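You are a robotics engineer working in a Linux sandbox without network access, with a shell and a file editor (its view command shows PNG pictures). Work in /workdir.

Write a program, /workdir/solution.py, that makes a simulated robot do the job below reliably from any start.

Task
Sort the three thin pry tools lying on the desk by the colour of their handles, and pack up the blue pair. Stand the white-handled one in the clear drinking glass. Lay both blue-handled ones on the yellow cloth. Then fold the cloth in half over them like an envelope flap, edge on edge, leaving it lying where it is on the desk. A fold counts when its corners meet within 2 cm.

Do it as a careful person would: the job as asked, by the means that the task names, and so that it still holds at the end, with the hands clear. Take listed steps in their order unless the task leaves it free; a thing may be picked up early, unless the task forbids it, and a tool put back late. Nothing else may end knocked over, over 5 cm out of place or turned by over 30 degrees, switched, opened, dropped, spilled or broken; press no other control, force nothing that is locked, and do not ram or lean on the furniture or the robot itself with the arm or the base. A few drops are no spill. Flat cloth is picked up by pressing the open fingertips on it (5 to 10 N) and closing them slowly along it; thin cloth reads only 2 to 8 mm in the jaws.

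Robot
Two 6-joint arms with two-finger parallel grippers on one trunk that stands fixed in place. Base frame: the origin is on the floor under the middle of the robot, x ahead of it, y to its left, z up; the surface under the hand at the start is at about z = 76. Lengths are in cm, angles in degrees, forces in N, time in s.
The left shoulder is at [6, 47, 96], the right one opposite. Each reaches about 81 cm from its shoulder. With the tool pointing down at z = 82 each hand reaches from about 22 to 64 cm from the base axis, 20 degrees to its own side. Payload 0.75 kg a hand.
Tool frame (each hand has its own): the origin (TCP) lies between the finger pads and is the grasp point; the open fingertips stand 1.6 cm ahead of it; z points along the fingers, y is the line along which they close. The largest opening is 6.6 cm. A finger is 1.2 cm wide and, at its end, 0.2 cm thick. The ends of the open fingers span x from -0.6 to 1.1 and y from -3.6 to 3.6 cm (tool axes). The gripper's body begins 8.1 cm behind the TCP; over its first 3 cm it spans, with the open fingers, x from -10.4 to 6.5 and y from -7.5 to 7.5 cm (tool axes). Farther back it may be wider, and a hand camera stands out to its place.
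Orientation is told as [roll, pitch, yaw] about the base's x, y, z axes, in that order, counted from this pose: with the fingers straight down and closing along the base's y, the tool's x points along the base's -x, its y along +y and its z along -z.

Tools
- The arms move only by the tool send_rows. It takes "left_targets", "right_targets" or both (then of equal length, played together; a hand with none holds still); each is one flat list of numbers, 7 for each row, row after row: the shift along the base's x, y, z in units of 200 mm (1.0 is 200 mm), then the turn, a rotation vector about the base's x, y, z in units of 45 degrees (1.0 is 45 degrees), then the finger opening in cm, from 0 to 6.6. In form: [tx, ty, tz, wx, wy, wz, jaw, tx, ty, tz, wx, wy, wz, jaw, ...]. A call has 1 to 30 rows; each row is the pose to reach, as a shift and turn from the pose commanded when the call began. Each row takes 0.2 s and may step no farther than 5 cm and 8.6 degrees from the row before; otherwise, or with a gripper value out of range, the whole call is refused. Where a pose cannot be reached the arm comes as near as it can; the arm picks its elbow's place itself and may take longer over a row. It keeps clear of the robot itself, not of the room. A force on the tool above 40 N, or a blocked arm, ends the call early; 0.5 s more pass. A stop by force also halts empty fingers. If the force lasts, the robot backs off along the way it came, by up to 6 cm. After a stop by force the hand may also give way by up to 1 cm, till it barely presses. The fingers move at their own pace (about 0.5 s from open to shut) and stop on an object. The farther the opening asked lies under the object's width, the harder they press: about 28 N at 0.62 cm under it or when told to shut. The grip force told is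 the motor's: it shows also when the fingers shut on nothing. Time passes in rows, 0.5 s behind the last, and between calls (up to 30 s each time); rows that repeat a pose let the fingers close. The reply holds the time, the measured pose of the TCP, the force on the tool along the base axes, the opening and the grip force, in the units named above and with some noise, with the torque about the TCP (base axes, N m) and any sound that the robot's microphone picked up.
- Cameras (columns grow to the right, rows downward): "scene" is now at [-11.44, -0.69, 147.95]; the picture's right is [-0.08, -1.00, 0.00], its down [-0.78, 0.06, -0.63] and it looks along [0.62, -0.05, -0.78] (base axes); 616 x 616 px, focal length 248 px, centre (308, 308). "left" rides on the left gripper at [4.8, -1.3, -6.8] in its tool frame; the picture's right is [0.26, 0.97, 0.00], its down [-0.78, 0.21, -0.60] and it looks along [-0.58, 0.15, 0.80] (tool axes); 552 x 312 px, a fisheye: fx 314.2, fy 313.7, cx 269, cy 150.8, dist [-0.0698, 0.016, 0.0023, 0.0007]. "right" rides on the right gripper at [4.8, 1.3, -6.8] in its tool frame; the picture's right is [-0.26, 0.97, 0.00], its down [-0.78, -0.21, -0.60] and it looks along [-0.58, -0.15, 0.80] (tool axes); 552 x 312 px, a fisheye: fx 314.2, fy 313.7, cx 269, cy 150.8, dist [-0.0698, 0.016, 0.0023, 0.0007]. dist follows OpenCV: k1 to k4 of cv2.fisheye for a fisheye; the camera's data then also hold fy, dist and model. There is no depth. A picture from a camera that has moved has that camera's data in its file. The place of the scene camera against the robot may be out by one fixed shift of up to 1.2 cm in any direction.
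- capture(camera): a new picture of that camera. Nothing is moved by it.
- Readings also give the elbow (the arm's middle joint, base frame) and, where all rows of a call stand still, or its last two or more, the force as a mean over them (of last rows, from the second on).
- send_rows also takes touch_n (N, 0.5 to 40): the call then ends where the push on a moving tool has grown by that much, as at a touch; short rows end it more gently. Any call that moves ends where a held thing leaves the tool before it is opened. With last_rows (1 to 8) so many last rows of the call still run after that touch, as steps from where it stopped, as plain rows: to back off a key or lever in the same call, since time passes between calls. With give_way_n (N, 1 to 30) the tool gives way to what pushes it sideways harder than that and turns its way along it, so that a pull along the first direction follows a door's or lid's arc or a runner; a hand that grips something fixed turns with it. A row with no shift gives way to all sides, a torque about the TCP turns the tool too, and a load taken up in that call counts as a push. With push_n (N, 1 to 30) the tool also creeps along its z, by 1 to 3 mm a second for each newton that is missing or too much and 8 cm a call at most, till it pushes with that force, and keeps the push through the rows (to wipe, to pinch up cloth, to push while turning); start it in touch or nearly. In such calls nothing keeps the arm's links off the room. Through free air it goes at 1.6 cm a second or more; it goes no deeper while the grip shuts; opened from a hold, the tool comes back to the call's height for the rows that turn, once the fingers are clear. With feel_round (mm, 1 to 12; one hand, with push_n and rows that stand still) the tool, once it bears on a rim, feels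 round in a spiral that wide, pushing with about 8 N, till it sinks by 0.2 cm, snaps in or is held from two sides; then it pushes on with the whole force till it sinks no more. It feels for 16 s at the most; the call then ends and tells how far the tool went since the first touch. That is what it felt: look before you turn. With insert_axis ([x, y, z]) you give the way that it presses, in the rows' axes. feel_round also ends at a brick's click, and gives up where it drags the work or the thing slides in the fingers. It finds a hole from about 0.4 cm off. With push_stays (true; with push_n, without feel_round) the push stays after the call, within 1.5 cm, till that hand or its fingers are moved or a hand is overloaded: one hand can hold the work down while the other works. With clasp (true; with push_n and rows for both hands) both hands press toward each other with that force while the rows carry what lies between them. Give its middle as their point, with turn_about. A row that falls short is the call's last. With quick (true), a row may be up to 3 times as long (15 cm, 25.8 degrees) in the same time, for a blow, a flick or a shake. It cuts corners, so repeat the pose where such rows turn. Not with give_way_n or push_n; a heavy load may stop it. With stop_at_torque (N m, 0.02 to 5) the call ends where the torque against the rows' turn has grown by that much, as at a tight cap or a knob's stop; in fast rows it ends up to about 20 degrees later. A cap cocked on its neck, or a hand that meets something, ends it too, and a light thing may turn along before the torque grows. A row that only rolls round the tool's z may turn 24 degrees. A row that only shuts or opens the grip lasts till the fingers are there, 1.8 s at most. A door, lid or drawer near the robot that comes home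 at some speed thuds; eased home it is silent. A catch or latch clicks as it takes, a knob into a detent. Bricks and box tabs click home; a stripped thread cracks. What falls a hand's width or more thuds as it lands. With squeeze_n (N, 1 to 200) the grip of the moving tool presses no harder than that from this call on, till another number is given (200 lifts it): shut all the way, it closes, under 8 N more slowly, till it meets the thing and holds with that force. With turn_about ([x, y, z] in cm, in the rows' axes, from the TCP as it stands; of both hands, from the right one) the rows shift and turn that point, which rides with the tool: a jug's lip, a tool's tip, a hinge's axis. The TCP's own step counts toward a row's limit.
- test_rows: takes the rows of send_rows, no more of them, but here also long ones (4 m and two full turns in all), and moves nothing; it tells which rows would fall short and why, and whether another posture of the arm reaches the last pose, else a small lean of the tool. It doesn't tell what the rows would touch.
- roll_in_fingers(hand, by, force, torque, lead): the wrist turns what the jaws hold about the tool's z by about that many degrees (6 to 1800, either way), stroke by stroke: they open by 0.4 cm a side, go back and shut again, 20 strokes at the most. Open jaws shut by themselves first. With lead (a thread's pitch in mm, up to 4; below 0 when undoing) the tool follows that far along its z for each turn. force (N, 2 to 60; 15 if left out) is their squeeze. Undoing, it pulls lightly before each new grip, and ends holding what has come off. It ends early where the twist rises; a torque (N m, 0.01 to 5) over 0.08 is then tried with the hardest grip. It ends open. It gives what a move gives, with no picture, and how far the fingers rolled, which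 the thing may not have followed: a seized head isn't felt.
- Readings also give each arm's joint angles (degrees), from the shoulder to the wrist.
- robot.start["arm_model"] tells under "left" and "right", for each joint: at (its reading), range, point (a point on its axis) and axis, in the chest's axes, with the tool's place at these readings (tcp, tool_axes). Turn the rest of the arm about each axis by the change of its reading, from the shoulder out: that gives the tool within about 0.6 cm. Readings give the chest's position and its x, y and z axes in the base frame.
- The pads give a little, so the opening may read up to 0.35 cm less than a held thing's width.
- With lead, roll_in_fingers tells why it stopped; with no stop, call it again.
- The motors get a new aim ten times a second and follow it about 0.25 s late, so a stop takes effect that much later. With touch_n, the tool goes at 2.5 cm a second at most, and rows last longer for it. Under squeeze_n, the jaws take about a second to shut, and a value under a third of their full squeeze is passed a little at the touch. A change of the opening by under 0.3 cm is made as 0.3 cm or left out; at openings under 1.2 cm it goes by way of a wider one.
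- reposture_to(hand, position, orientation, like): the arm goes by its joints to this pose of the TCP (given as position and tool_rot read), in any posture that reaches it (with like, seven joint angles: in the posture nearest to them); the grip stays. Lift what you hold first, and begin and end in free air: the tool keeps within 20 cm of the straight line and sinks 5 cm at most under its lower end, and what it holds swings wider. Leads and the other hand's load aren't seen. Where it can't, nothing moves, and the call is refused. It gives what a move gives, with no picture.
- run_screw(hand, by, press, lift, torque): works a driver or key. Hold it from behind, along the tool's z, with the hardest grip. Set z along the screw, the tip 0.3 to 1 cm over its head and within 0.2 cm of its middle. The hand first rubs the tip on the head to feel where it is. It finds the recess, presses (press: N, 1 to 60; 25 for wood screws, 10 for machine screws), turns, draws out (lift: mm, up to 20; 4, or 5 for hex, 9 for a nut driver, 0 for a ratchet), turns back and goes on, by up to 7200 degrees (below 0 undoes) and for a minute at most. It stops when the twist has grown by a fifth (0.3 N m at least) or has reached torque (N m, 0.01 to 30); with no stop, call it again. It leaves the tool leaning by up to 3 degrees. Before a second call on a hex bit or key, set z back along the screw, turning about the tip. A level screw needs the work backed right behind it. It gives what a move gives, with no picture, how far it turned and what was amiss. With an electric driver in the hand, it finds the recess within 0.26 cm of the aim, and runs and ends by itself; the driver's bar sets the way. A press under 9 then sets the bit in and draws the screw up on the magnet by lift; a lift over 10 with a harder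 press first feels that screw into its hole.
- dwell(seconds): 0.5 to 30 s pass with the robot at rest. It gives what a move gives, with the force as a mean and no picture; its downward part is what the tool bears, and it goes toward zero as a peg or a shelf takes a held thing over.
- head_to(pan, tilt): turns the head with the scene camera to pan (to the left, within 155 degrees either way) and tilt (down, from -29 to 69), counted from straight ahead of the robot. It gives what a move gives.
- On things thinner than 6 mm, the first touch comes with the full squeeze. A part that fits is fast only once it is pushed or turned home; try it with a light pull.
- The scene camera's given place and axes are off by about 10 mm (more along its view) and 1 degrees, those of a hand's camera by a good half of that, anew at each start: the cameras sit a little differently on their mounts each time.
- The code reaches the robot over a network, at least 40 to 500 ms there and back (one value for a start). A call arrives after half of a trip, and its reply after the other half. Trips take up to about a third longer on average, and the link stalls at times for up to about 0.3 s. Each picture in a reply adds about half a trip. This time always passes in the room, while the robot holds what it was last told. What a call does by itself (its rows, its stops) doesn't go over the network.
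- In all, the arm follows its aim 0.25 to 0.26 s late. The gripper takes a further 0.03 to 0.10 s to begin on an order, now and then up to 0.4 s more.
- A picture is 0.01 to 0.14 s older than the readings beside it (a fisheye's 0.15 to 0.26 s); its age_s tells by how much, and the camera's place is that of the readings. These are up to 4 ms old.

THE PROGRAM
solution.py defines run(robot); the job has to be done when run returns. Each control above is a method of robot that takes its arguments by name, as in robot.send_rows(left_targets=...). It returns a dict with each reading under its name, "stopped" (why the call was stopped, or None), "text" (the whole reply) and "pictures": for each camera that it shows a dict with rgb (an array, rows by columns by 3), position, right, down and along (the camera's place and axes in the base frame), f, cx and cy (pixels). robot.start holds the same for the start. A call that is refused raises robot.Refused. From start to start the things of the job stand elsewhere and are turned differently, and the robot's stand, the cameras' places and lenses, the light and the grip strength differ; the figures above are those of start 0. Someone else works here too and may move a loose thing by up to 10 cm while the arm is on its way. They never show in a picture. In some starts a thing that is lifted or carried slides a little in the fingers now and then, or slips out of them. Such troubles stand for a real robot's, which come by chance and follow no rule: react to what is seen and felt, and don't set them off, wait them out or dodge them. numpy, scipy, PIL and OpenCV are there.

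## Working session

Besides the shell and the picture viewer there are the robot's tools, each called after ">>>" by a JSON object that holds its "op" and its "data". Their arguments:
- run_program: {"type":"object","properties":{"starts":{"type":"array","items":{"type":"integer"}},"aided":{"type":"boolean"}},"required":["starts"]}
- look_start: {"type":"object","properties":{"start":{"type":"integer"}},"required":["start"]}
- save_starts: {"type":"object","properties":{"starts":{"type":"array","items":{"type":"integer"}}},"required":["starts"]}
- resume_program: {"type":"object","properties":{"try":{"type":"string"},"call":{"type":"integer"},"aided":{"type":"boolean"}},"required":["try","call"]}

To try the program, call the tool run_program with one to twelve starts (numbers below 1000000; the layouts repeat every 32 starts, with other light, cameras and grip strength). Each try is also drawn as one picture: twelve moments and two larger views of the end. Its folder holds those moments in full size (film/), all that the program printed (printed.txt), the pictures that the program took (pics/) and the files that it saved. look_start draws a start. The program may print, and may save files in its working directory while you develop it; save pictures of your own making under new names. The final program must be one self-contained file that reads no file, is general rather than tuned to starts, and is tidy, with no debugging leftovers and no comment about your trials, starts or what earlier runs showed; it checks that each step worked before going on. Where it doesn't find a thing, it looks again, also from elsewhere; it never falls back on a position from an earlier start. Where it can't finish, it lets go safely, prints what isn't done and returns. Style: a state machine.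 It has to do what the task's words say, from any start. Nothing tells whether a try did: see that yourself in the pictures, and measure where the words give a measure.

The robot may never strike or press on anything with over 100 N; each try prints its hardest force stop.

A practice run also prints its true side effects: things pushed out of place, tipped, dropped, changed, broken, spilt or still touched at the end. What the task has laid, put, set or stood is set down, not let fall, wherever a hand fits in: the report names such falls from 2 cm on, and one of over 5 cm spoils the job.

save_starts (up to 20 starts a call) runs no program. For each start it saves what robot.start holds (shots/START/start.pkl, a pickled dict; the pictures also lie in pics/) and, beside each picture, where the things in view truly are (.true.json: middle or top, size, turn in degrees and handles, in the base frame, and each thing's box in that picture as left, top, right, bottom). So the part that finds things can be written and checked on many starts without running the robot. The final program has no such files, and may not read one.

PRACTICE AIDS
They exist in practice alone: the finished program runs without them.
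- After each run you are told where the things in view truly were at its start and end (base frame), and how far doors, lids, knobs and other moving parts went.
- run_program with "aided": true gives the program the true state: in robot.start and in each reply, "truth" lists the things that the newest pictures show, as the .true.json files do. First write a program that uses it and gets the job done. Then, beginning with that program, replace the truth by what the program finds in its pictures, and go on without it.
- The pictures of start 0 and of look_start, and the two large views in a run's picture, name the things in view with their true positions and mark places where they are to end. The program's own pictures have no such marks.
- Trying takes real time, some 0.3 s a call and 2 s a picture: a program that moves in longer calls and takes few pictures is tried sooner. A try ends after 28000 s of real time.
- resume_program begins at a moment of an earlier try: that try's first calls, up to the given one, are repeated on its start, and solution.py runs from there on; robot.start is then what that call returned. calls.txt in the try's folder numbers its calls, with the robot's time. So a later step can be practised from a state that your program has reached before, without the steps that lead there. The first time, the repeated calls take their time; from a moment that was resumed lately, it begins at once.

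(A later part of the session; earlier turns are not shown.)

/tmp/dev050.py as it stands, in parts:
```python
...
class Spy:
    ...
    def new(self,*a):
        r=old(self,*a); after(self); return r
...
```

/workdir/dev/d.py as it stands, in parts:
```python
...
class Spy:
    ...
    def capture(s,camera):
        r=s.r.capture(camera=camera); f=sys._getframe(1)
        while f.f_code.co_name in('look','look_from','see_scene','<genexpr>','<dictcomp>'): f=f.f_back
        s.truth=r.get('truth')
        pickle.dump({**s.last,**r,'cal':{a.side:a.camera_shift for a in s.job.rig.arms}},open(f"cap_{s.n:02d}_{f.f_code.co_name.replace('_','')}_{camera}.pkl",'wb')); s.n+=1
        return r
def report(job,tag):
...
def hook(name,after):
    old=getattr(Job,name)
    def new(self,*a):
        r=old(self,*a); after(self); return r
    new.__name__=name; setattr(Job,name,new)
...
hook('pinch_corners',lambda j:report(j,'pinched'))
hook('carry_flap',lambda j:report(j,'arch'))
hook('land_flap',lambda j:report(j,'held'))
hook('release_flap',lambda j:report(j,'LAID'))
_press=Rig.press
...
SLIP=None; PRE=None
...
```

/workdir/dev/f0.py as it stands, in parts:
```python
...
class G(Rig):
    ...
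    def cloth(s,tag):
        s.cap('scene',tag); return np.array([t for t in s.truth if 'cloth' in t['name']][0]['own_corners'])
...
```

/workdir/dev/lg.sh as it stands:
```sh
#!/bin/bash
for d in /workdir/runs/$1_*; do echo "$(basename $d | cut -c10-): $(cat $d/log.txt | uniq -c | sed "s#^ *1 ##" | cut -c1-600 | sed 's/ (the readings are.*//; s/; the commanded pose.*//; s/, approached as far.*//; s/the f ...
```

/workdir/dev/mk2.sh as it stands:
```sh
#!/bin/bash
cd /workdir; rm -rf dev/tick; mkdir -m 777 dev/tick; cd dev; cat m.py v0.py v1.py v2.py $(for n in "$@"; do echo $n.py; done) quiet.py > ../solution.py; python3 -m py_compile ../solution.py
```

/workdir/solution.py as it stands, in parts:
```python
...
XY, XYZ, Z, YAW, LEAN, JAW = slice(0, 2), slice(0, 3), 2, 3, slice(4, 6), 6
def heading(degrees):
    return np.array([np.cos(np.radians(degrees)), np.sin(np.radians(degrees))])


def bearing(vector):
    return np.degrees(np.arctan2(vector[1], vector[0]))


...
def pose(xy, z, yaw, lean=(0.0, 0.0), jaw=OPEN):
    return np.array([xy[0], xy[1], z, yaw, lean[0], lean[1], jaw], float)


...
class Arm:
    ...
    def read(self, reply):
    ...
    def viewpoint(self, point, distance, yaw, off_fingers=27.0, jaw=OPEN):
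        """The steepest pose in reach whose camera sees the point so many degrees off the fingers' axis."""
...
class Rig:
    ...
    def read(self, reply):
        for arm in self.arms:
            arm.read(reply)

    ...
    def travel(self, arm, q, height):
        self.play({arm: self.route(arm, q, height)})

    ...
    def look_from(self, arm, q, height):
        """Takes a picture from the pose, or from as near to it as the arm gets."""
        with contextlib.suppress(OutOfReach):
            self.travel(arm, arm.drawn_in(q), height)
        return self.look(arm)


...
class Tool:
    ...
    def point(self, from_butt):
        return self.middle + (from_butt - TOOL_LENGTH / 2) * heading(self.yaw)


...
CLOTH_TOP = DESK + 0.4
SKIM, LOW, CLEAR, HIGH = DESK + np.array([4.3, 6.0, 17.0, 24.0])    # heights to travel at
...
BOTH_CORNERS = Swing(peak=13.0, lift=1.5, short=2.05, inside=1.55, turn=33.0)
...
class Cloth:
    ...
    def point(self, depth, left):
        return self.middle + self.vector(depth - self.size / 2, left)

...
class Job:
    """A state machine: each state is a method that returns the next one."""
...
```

```bash
cd /workdir; cat dev/pv.py dev/r.py; sed -n 278,286p runs/077_start2016/calls.txt | cut -c1-150; python3 - <<'E'
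from PIL import Image
d='runs/077_start2016/pics/'
def sc(n): return Image.open(d+n).convert('RGB').crop((228,250,408,380)).resize((552,399),Image.LANCZOS)
ims=[sc('247_scene.png'),sc('351_scene.png'),sc('422_scene.png')]
hs=[Image.open(d+f'{n}_right.png').convert('RGB') for n in (324,341,354)]
W=Image.new('RGB',(552*3,399+312))
for i,m in enumerate(ims): W.paste(m,(552*i,0))
for i,m in enumerate(hs): W.paste(m,(552*(i%3),399+312*(i//3)))
W.save('dev/a.png')
E
```

```text
"usage: pv.py RUNDIR COLS n1 n2 ... : montage; scene pictures as plan views round the cloth"
import sys,json,glob,numpy as np,cv2
from PIL import Image,ImageDraw
src=open('/workdir/dev/m.py').read()+open('/workdir/dev/v0.py').read(); exec(src)
d=sys.argv[1]; cols=int(sys.argv[2]); T=[]
one=int(d.rstrip('/').split('start')[-1])%32 in (11,18)
for n in sys.argv[3:]:
    f=glob.glob(f'{d}/pics/{int(n):03d}_*.png')[0]; im=Image.open(f).convert('RGB')
    if 'scene' in f:
        j=json.load(open(f[:-4]+'.json')); j['rgb']=np.array(im)
        p=Plan(View(j),(44.5,-61.9) if one else (38,-7.3),(21.9,27.5),76.4,0.1,-45. if one else 0.)
        im=Image.fromarray(np.clip(p.rgb,0,255).astype(np.uint8).transpose(1,0,2)[::-1,::-1]).resize((392,312))
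    ImageDraw.Draw(im).text((3,3),f.split('/')[-1],fill=(255,0,0)); T.append(im)
rows=[T[i:i+cols] for i in range(0,len(T),cols)]
m=Image.new('RGB',(max(sum(t.width for t in r) for r in rows),312*len(rows)))
for i,r in enumerate(rows):
    x=0
    for t in r: m.paste(t,(x,312*i)); x+=t.width
m.save('/workdir/dev/a.png')

PARR=[{}]; SPLIT=False
def first(tag):
    JOB.robot.capture(camera='scene'); c=[np.array(t['own_corners']) for t in JOB.robot.truth if 'cloth' in t['name']][0]; f=JOB.cloth.ahead
    E=np.array([[*heading(f),0],[*heading(f+90),0],[0,0,1]]); print(tag+str(E@(c[2]-c[1])),end=' ')
_pl=Rig.play
def play2(self,paths):
    if SPLIT and sys._getframe(1).f_code.co_name=='carry_flap':
        first('')
        for k in range(0,34,9): _pl(self,{a:p[k:k+9] for a,p in paths.items()}); first('')
    else: _pl(self,paths)
Rig.play=play2
def run(robot):
    global JOB
    k=ticket('r'); p=PARR[k%len(PARR)]; print(k,' '.join(f'{a}={b}' for a,b in p.items()))
    for key,v in p.items():
        if key[-1] in '012': n=['SECOND_CORNER','FIRST_CORNER','BOTH_CORNERS'][int(key[-1])]; globals()[n]=globals()[n]._replace(**{key[:-1]:v})
        else: globals()[key]=v
    spy=Spy(robot); st=dict(robot.dwell(seconds=0.5)); st['arm_model']=eval(open('/workdir/dev/armmodel.txt').read()); st['pictures']={}; st['truth']=[]
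    for c in ('left','right'): st['pictures'].update(robot.capture(camera=c)['pictures'])
    spy.start=spy.last=st; JOB=job=Job(spy); spy.job=job
    job.arm=arm=job.rig.arms[1]; job.todo=job.todo[2:]; job.glass=np.array([64.9,-49.8])
    job.cloth=Cloth(np.array([[44.8,-38.3],[21.8,-61.0],[44.1,-84.4],[67.0,-61.7]])+[0.0,-0.3]); job.landed=[RIGHT]
    job.rig.move(arm,changed(arm.aim,z=arm.aim[Z]+1.0))
    mid=job.cloth.middle; job.cloth.middle=mid+job.cloth.vector(-2.0,0.0); job.check_camera(arm); job.cloth.middle=mid; print('cal',arm.camera_shift,end=' ')
    job.look_round=job.check_cloth
    job.run()
278 387.0 s send_rows
279 388.2 s send_rows
280 389.8 s send_rows
281 396.6 s send_rows
282 398.2 s send_rows
283 399.3 s send_rows
284 399.6 s capture
285 400.9 s send_rows
286 401.9 s send_rows
```

View /workdir/dev/a.png

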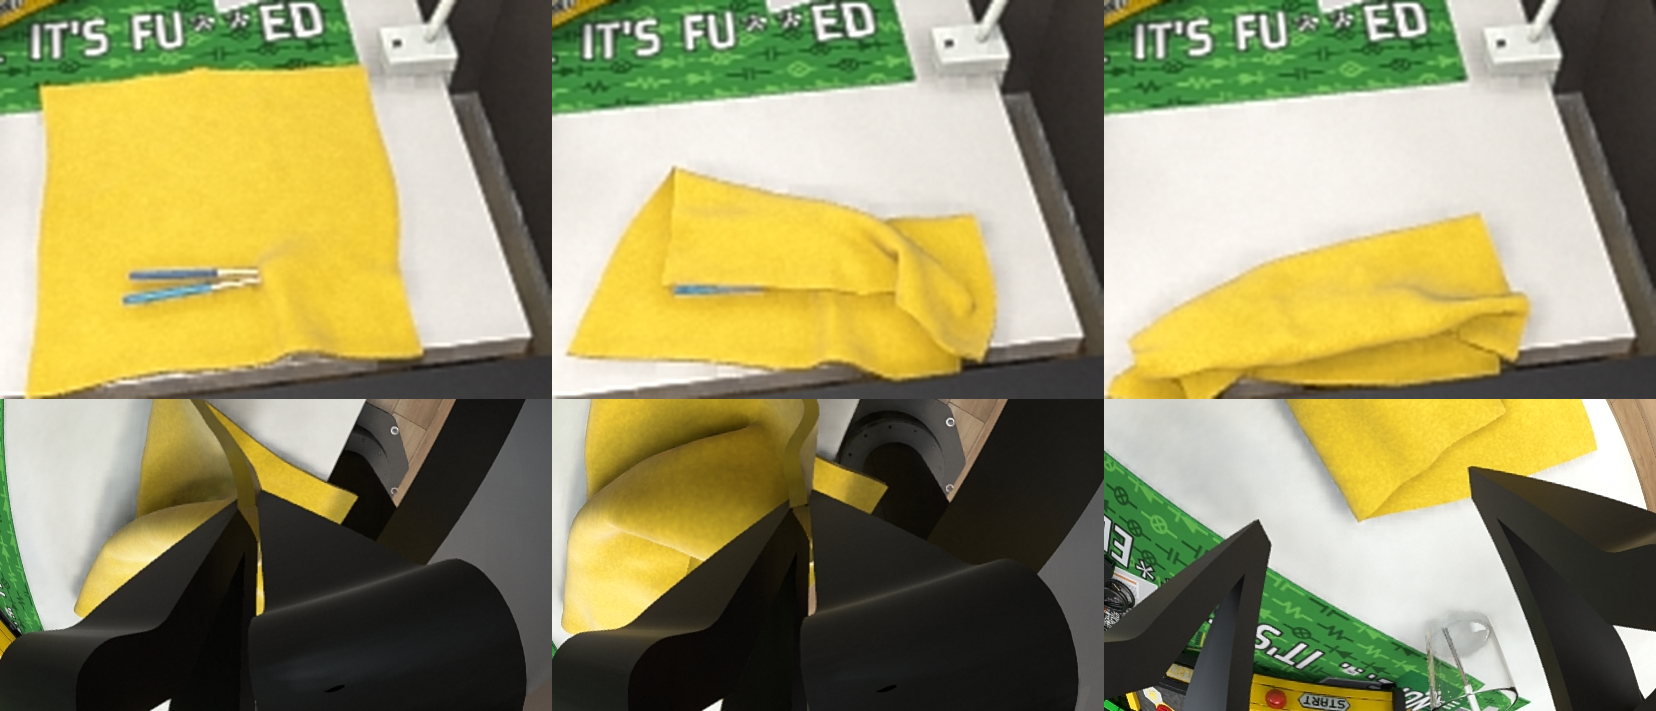

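```bash
cd /workdir; bash dev/lg.sh 065 | cut -c1-420; ls runs/053_start820/pics | grep scene.png; for s in 900 902 903 904; do ls runs/065_start$s | grep -E "checkcloth|checkfold" | tr '\n' ' '; echo; done; ls runs | grep ^065
```

```text
491: 0 al 1.2 3.2 foot 79.2 [-0.1 0. 0.1] [-17. 5.3 4.6] g0.7/0/0.7 arch [1.3 -0.] held [26.5 -15.8 0.2] [3.2 -1.3 3.5] tip [1.2 -1.8] LAID [26.5 -15.8 0.2] [3.5 -5.8 1.8] 30.9 7.0 drag [1.3 0.3] [-0. 0.1] g0.63/0/0.0 arch [1.8 0.1] [1.3 -4.4 -0.1] held [0.8 -2.6 2.9] [-0.1 -1.5 0.6] tip [-0.5 -0.5] LAID [-0.7 -1.5 1.3] [-0.1 -1.5 0.6] 2.1 1.6 drag [1.5 0.4] [-0.4 0.8] Done. fmax 7.8 
900: 0 SLIP=('carry_flap', 17, 'right') BACK_TOP=14.0 BACK_BOW=0.0 al 1.8 1.9 foot 79.4 [0. -0. 0.1] [-11.3 11.2 4.5] g0.22/0/0.0 g0.47/0/0.0 z 11 carry_flap: SIM SLIP SPREAD [0.7 0.6 0.] [1.9 1. 0.1] [-19.7 8.6 0.3] [-2.2 1.6 2.1] check_fold: the cloth is not as it was pinch_corners: the fingers missed the cloth g0.22/0/0.0 g0.36/0/0.0 arch [2.1 0.2] held [2.1 -0.8 2.3] [10.6 3.7 0.3] tip [1.5 1.8] [8.8 1.4] LAID [1
523: 1 al 1.1 2.9 foot 78.6 [-0.1 -0. -0.1] [-16.5 4.9 4.1] g0.79/0/0.7 arch [0.9 -0.1] held [24.7 -17.7 0.2] [2.8 -2.6 2.7] tip [1.3 -2.2] LAID [24.7 -17.7 0.2] [0.9 -4.6 1.5] 30.4 4.9 drag [1. 0.] [-0.1 -0.] g0.42/0/0.0 arch [1.3 -0.1] [0. -3.7 0.] held [0.9 -2.5 2.8] [-1.2 -0.5 0.8] tip [-0.4 -0.4] LAID [-0.9 -0.6 0.8] [-1.1 -0.6 0.8] 1.4 1.5 drag [1.1 0.2] [-0.5 0.5] Done. fmax 8.2 
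903: 1 SLIP=('carry_flap', 17, 'left') BACK_TOP=14.0 BACK_BOW=0.0 al 0.5 1.8 foot 78.0 [0. -0. -0.] [-13.1 12.7 4.8] g0.26/0/0.0 g0.53/0/0.0 z 10 carry_flap: SIM SLIP SPREAD [1.8 -0.6 0.] [1.4 -0.6 0.] [0.2 -1.1 1.5] [-18.2 -8. 0.1] g0.69/0/0.0 g0.63/0/0.0 lift_corners: stopped in row 1 (right hand): at 40 N g0.69/0/0.0 g0.56/0/0.7 arch [1.2 4.6] held [8.5 -0.9 0.9] [2.3 1.9 2.1] tip [6.3 1.] [0.7 -1.] LAID [8.5 -0.8
902: 2 SLIP=('carry_flap', 9, 'right') BACK_TOP=10.0 BACK_BOW=0.0 al 1.1 3.4 foot 78.3 [0.1 -0.1 0.] [4. -5.1 3.6] pick_blue: the blue tool is not where it was g0.27/0/0.0 g0.57/0/0.0 z 7 carry_flap: SIM SLIP SPREAD [2.3 1.2 0.] [2.2 1.3 0.] [2.2 2.8 0.4] [1.2 1.4 1.] g0.27/0/0.0 g0.24/0/0.0 arch [2.5 3.3] held [2.1 -0.4 3.9] [2.3 0.9 2.4] tip [1.1 1.6] [1.1 -2.1] LAID [-0.3 -0.5 0.7] [0.2 0.1 1.2] 0.9 1.2 drag [1.8 
946: 2 al 1.7 2.7 foot 77.6 [0. 0. 0.1] [3.2 -2.6 5.2] g0.44/0/0.7 arch [2.5 -0.3] held [24.8 -15.8 0.2] [3.2 0. 3.] tip [0.9 -1.3] LAID [24.8 -15.8 0.2] [1.5 -3.9 1.6] 29.4 4.5 drag [2.5 0.2] [-0.3 0.1] g0.48/0/0.0 arch [2.5 -0.3] [0.7 -3.1 -0.1] held [1.4 -2.2 2.8] [-0.6 -0.5 0.5] tip [-0.5 -0.4] LAID [1.4 -0.5 1.3] [-0.6 -0.4 0.5] 2.0 0.9 drag [2.6 0.4] [-0.8 0.7] Done. fmax 8.2 
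555: 3 al 1.6 2.9 foot 79.2 [0.1 -0.2 1.] [2.9 -3.3 4.1] g0.65/0/0.7 arch [1.4 0.4] held [25.4 -17. 0.2] [2.8 -1.9 3.1] tip [1.1 -2.1] LAID [25.4 -17. 0.2] [1.7 -4.8 1.3] 30.6 5.3 drag [1.5 0.1] [0.4 -0.1] g0.65/0/0.0 arch [1.8 0.4] [1.1 -4.1 -0.1] held [0.8 -2.5 2.8] [-0.8 -0.6 0.6] tip [-0.3 -0.4] LAID [0.1 -0.6 0.6] [-1. -0.6 0.6] 0.9 1.3 drag [1.6 0.3] [-0.1 0.5] Done. fmax 8.5 
905: 3 SLIP=('carry_flap', 25, 'right') BACK_TOP=14.0 BACK_BOW=0.0 al 1.6 2.0 foot 77.4 [-0. 0. 0.1] [-13.4 13. 4.5] g0.37/0/0.0 g0.44/0/0.0 z 12 carry_flap: SIM SLIP SPREAD [1.1 0.6 0.] [1.9 0.6 0.] [-24.3 15.2 0.7] [0.3 1.2 1.4] check_fold: the cloth is not to be seen check_fold: the cloth is not as it was 6 pinch_corners: a corner of the cloth is not to be seen Not done: fold the cloth fmax 6.6 
459: 4 al 0.8 3.1 foot 79.6 [-0. -0. 0.2] [-3.5 1.1 5.1] g0.74/0/0.7 arch [1.3 -0.] held [25.8 -15.7 0.2] [3.4 -2.6 3.] tip [1.2 -2.3] LAID [25.8 -15.7 0.2] [2.1 -4.3 1.6] 30.2 5.0 drag [1.3 0.3] [-0. 0.1] g0.62/0/0.0 arch [1.6 -0.] [1.1 -3.5 0.] held [0.5 -3.4 2.9] [0.4 -2.2 0.3] tip [-0.6 -0.6] LAID [-0.8 -2.5 1.8] [0.3 -2.2 0.2] 3.2 2.2 drag [1.6 0.4] [-0.4 0.6] Done. fmax 8.3 
904: 4 SLIP=('carry_flap', 17, 'right') BACK_TOP=20.0 BACK_BOW=6.0 al 2.6 2.4 foot 78.0 [0.1 -0. 0.1] [1.8 -3.5 4.5] g0.36/0/0.0 g0.66/0/0.0 z 11 carry_flap: SIM SLIP spread_again: left hand out of reach g0.5/0/0.0 g0.68/0/0.0 arch [3.6 -1.3] held [1.6 0.7 3.] [9.4 6.2 0.4] tip [1. 2.] [8. 2.5] LAID [-1. 3.6 0.2] [9.5 6.2 0.4] 3.8 11.4 drag [3.7 -1.7] [-1.6 -1.7] Not done: fold the cloth fmax 7.7 
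427: 5 al 1.0 2.8 foot 79.4 [-0.1 0. 0.1] [-5.3 1.5 5.6] pick_blue: the blue tool is not where it was lean12 g0.76/0/0.7 arch [1.2 0.4] held [25. -17.8 0.2] [3. -2.8 2.8] tip [1.3 -2.2] LAID [25. -17.8 0.2] [1.4 -4.9 1.5] 30.7 5.4 drag [1.2 0.1] [0.4 0.] g0.61/0/0.0 arch [1.3 0.4] [0.4 -4.1 0.2] held [0.8 -2.6 2.6] [-1.1 -1.1 0.8] tip [-0.3 -0.4] LAID [-1.4 -0.8 0.4] [-1.1 -1. 0.8] 1.7 1.7 drag [1.3 0.2] [-0.1 0.5] D
901: 5 SLIP=('carry_flap', 25, 'left') BACK_TOP=20.0 BACK_BOW=6.0 al 1.6 1.3 foot 78.0 [0.1 -0.1 0.1] [-10.4 9.3 5.] pick_blue: the blue tool is not where it was lean12 g0.39/0/0.0 g0.57/0/0.0 z 11 carry_flap: SIM SLIP SPREAD [1.4 -1.4 0.] [3.8 -1.3 0.] [1.6 0. 2.4] [-12.5 -4.1 0.7] check_fold: the cloth is not to be seen g0.18/0/0.0 arch [2. 2.3] held [17.7 -3.2 2.3] [-3.9 19.9 1.2] tip [16.9 -3.7] LAID [17.6 -3.1 2
000_scene.png
002_scene.png
004_scene.png
241_scene.png
345_scene.png
418_scene.png
419_scene.png
cap_26_checkcloth_scene.pkl cap_39_checkcloth_scene.pkl cap_42_checkcloth_scene.pkl cap_49_checkcloth_scene.pkl cap_72_checkcloth_scene.pkl cap_73_checkfold_scene.pkl 
cap_29_checkcloth_scene.pkl cap_42_checkcloth_scene.pkl cap_65_checkcloth_scene.pkl cap_66_checkfold_scene.pkl 
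cap_26_checkcloth_scene.pkl cap_39_checkcloth_scene.pkl cap_53_checkcloth_scene.pkl cap_77_checkcloth_scene.pkl cap_78_checkfold_scene.pkl 
cap_26_checkcloth_scene.pkl cap_38_checkcloth_scene.pkl cap_61_checkcloth_scene.pkl cap_62_checkfold_scene.pkl 
065_start427
065_start459
065_start491
065_start523
065_start555
065_start900
065_start901
065_start902
065_start903
065_start904
065_start905
065_start946
```

```bash
cd /workdir; cat dev/quiet.py; cat > dev/s.py <<'E'

def rel(job,tag):
    job.robot.capture(camera='scene'); c=[np.array(t['own_corners']) for t in job.robot.truth if 'cloth' in t['name']][0]
    print(tag,c[3]-c[0],c[2]-c[1],end=' '); return c
Job.swing=property(lambda s:BOTH_CORNERS)
def park1(job,arm):
    spot = arm.shoulder[XY] + 30.0 * heading(-30.0 * np.sign(arm.shoulder[1]))
    job.rig.travel(arm, pose(spot, HIGH + 3.0, 0.0), HIGH)
_rec=Job.recover
def recover(self,state):
    r=_rec(self,state)
    if len(self.grips)==1:
        self.free=[a for a in self.rig.arms if a not in self.grips][0]; park1(self,self.free); rel(self,'SLIPPED')
    return r
Job.recover=recover
def release_flap(self):
    c=rel(self,'LANDED'); arm=self.free; side=1 if arm.side=='left' else -1; tip=c[3 if side>0 else 2]
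    mid=self.cloth.point(11.0,side*9.0)
    for spot,dist,off in ((mid,28.,30.),(tip[:2],21.,26.),(tip[:2],14.,20.)):
        self.rig.look_from(arm,arm.viewpoint(np.r_[spot,CLOTH_TOP],dist,bearing(spot-arm.shoulder[XY]),off),CLEAR)
    self.robot.dwell(seconds=0.5)
Job.release_flap=release_flap
Job.finish=lambda s:None
import d_none
E
sed -i '/import d_none/d' dev/s.py
cat > dev/p.py <<'E'
PAR=[dict(SLIP=('carry_flap',r,s)) for r in (7,12,16,20,24,29) for s in ('left','right')]
E
python3 - <<'E'
s=open('/workdir/dev/d.py').read()
s=s.replace("hook('carry_flap',lambda j:report(j,'arch'))\n","").replace("hook('land_flap',lambda j:report(j,'held'))\n","")
open('/workdir/dev/d2.py','w').write(s)
E
bash dev/mk2.sh t d2 s p
```

```text
_run=run
def run(robot):
    import sys,traceback
    with open('log.txt','w') as f:
        o=sys.stdout; sys.stdout=f
        try: _run(robot)
        except Exception as e: print('CRASH',repr(e)[:120],[(t.name,t.lineno) for t in traceback.extract_tb(e.__traceback__)][1:])
        finally: sys.stdout=o
```

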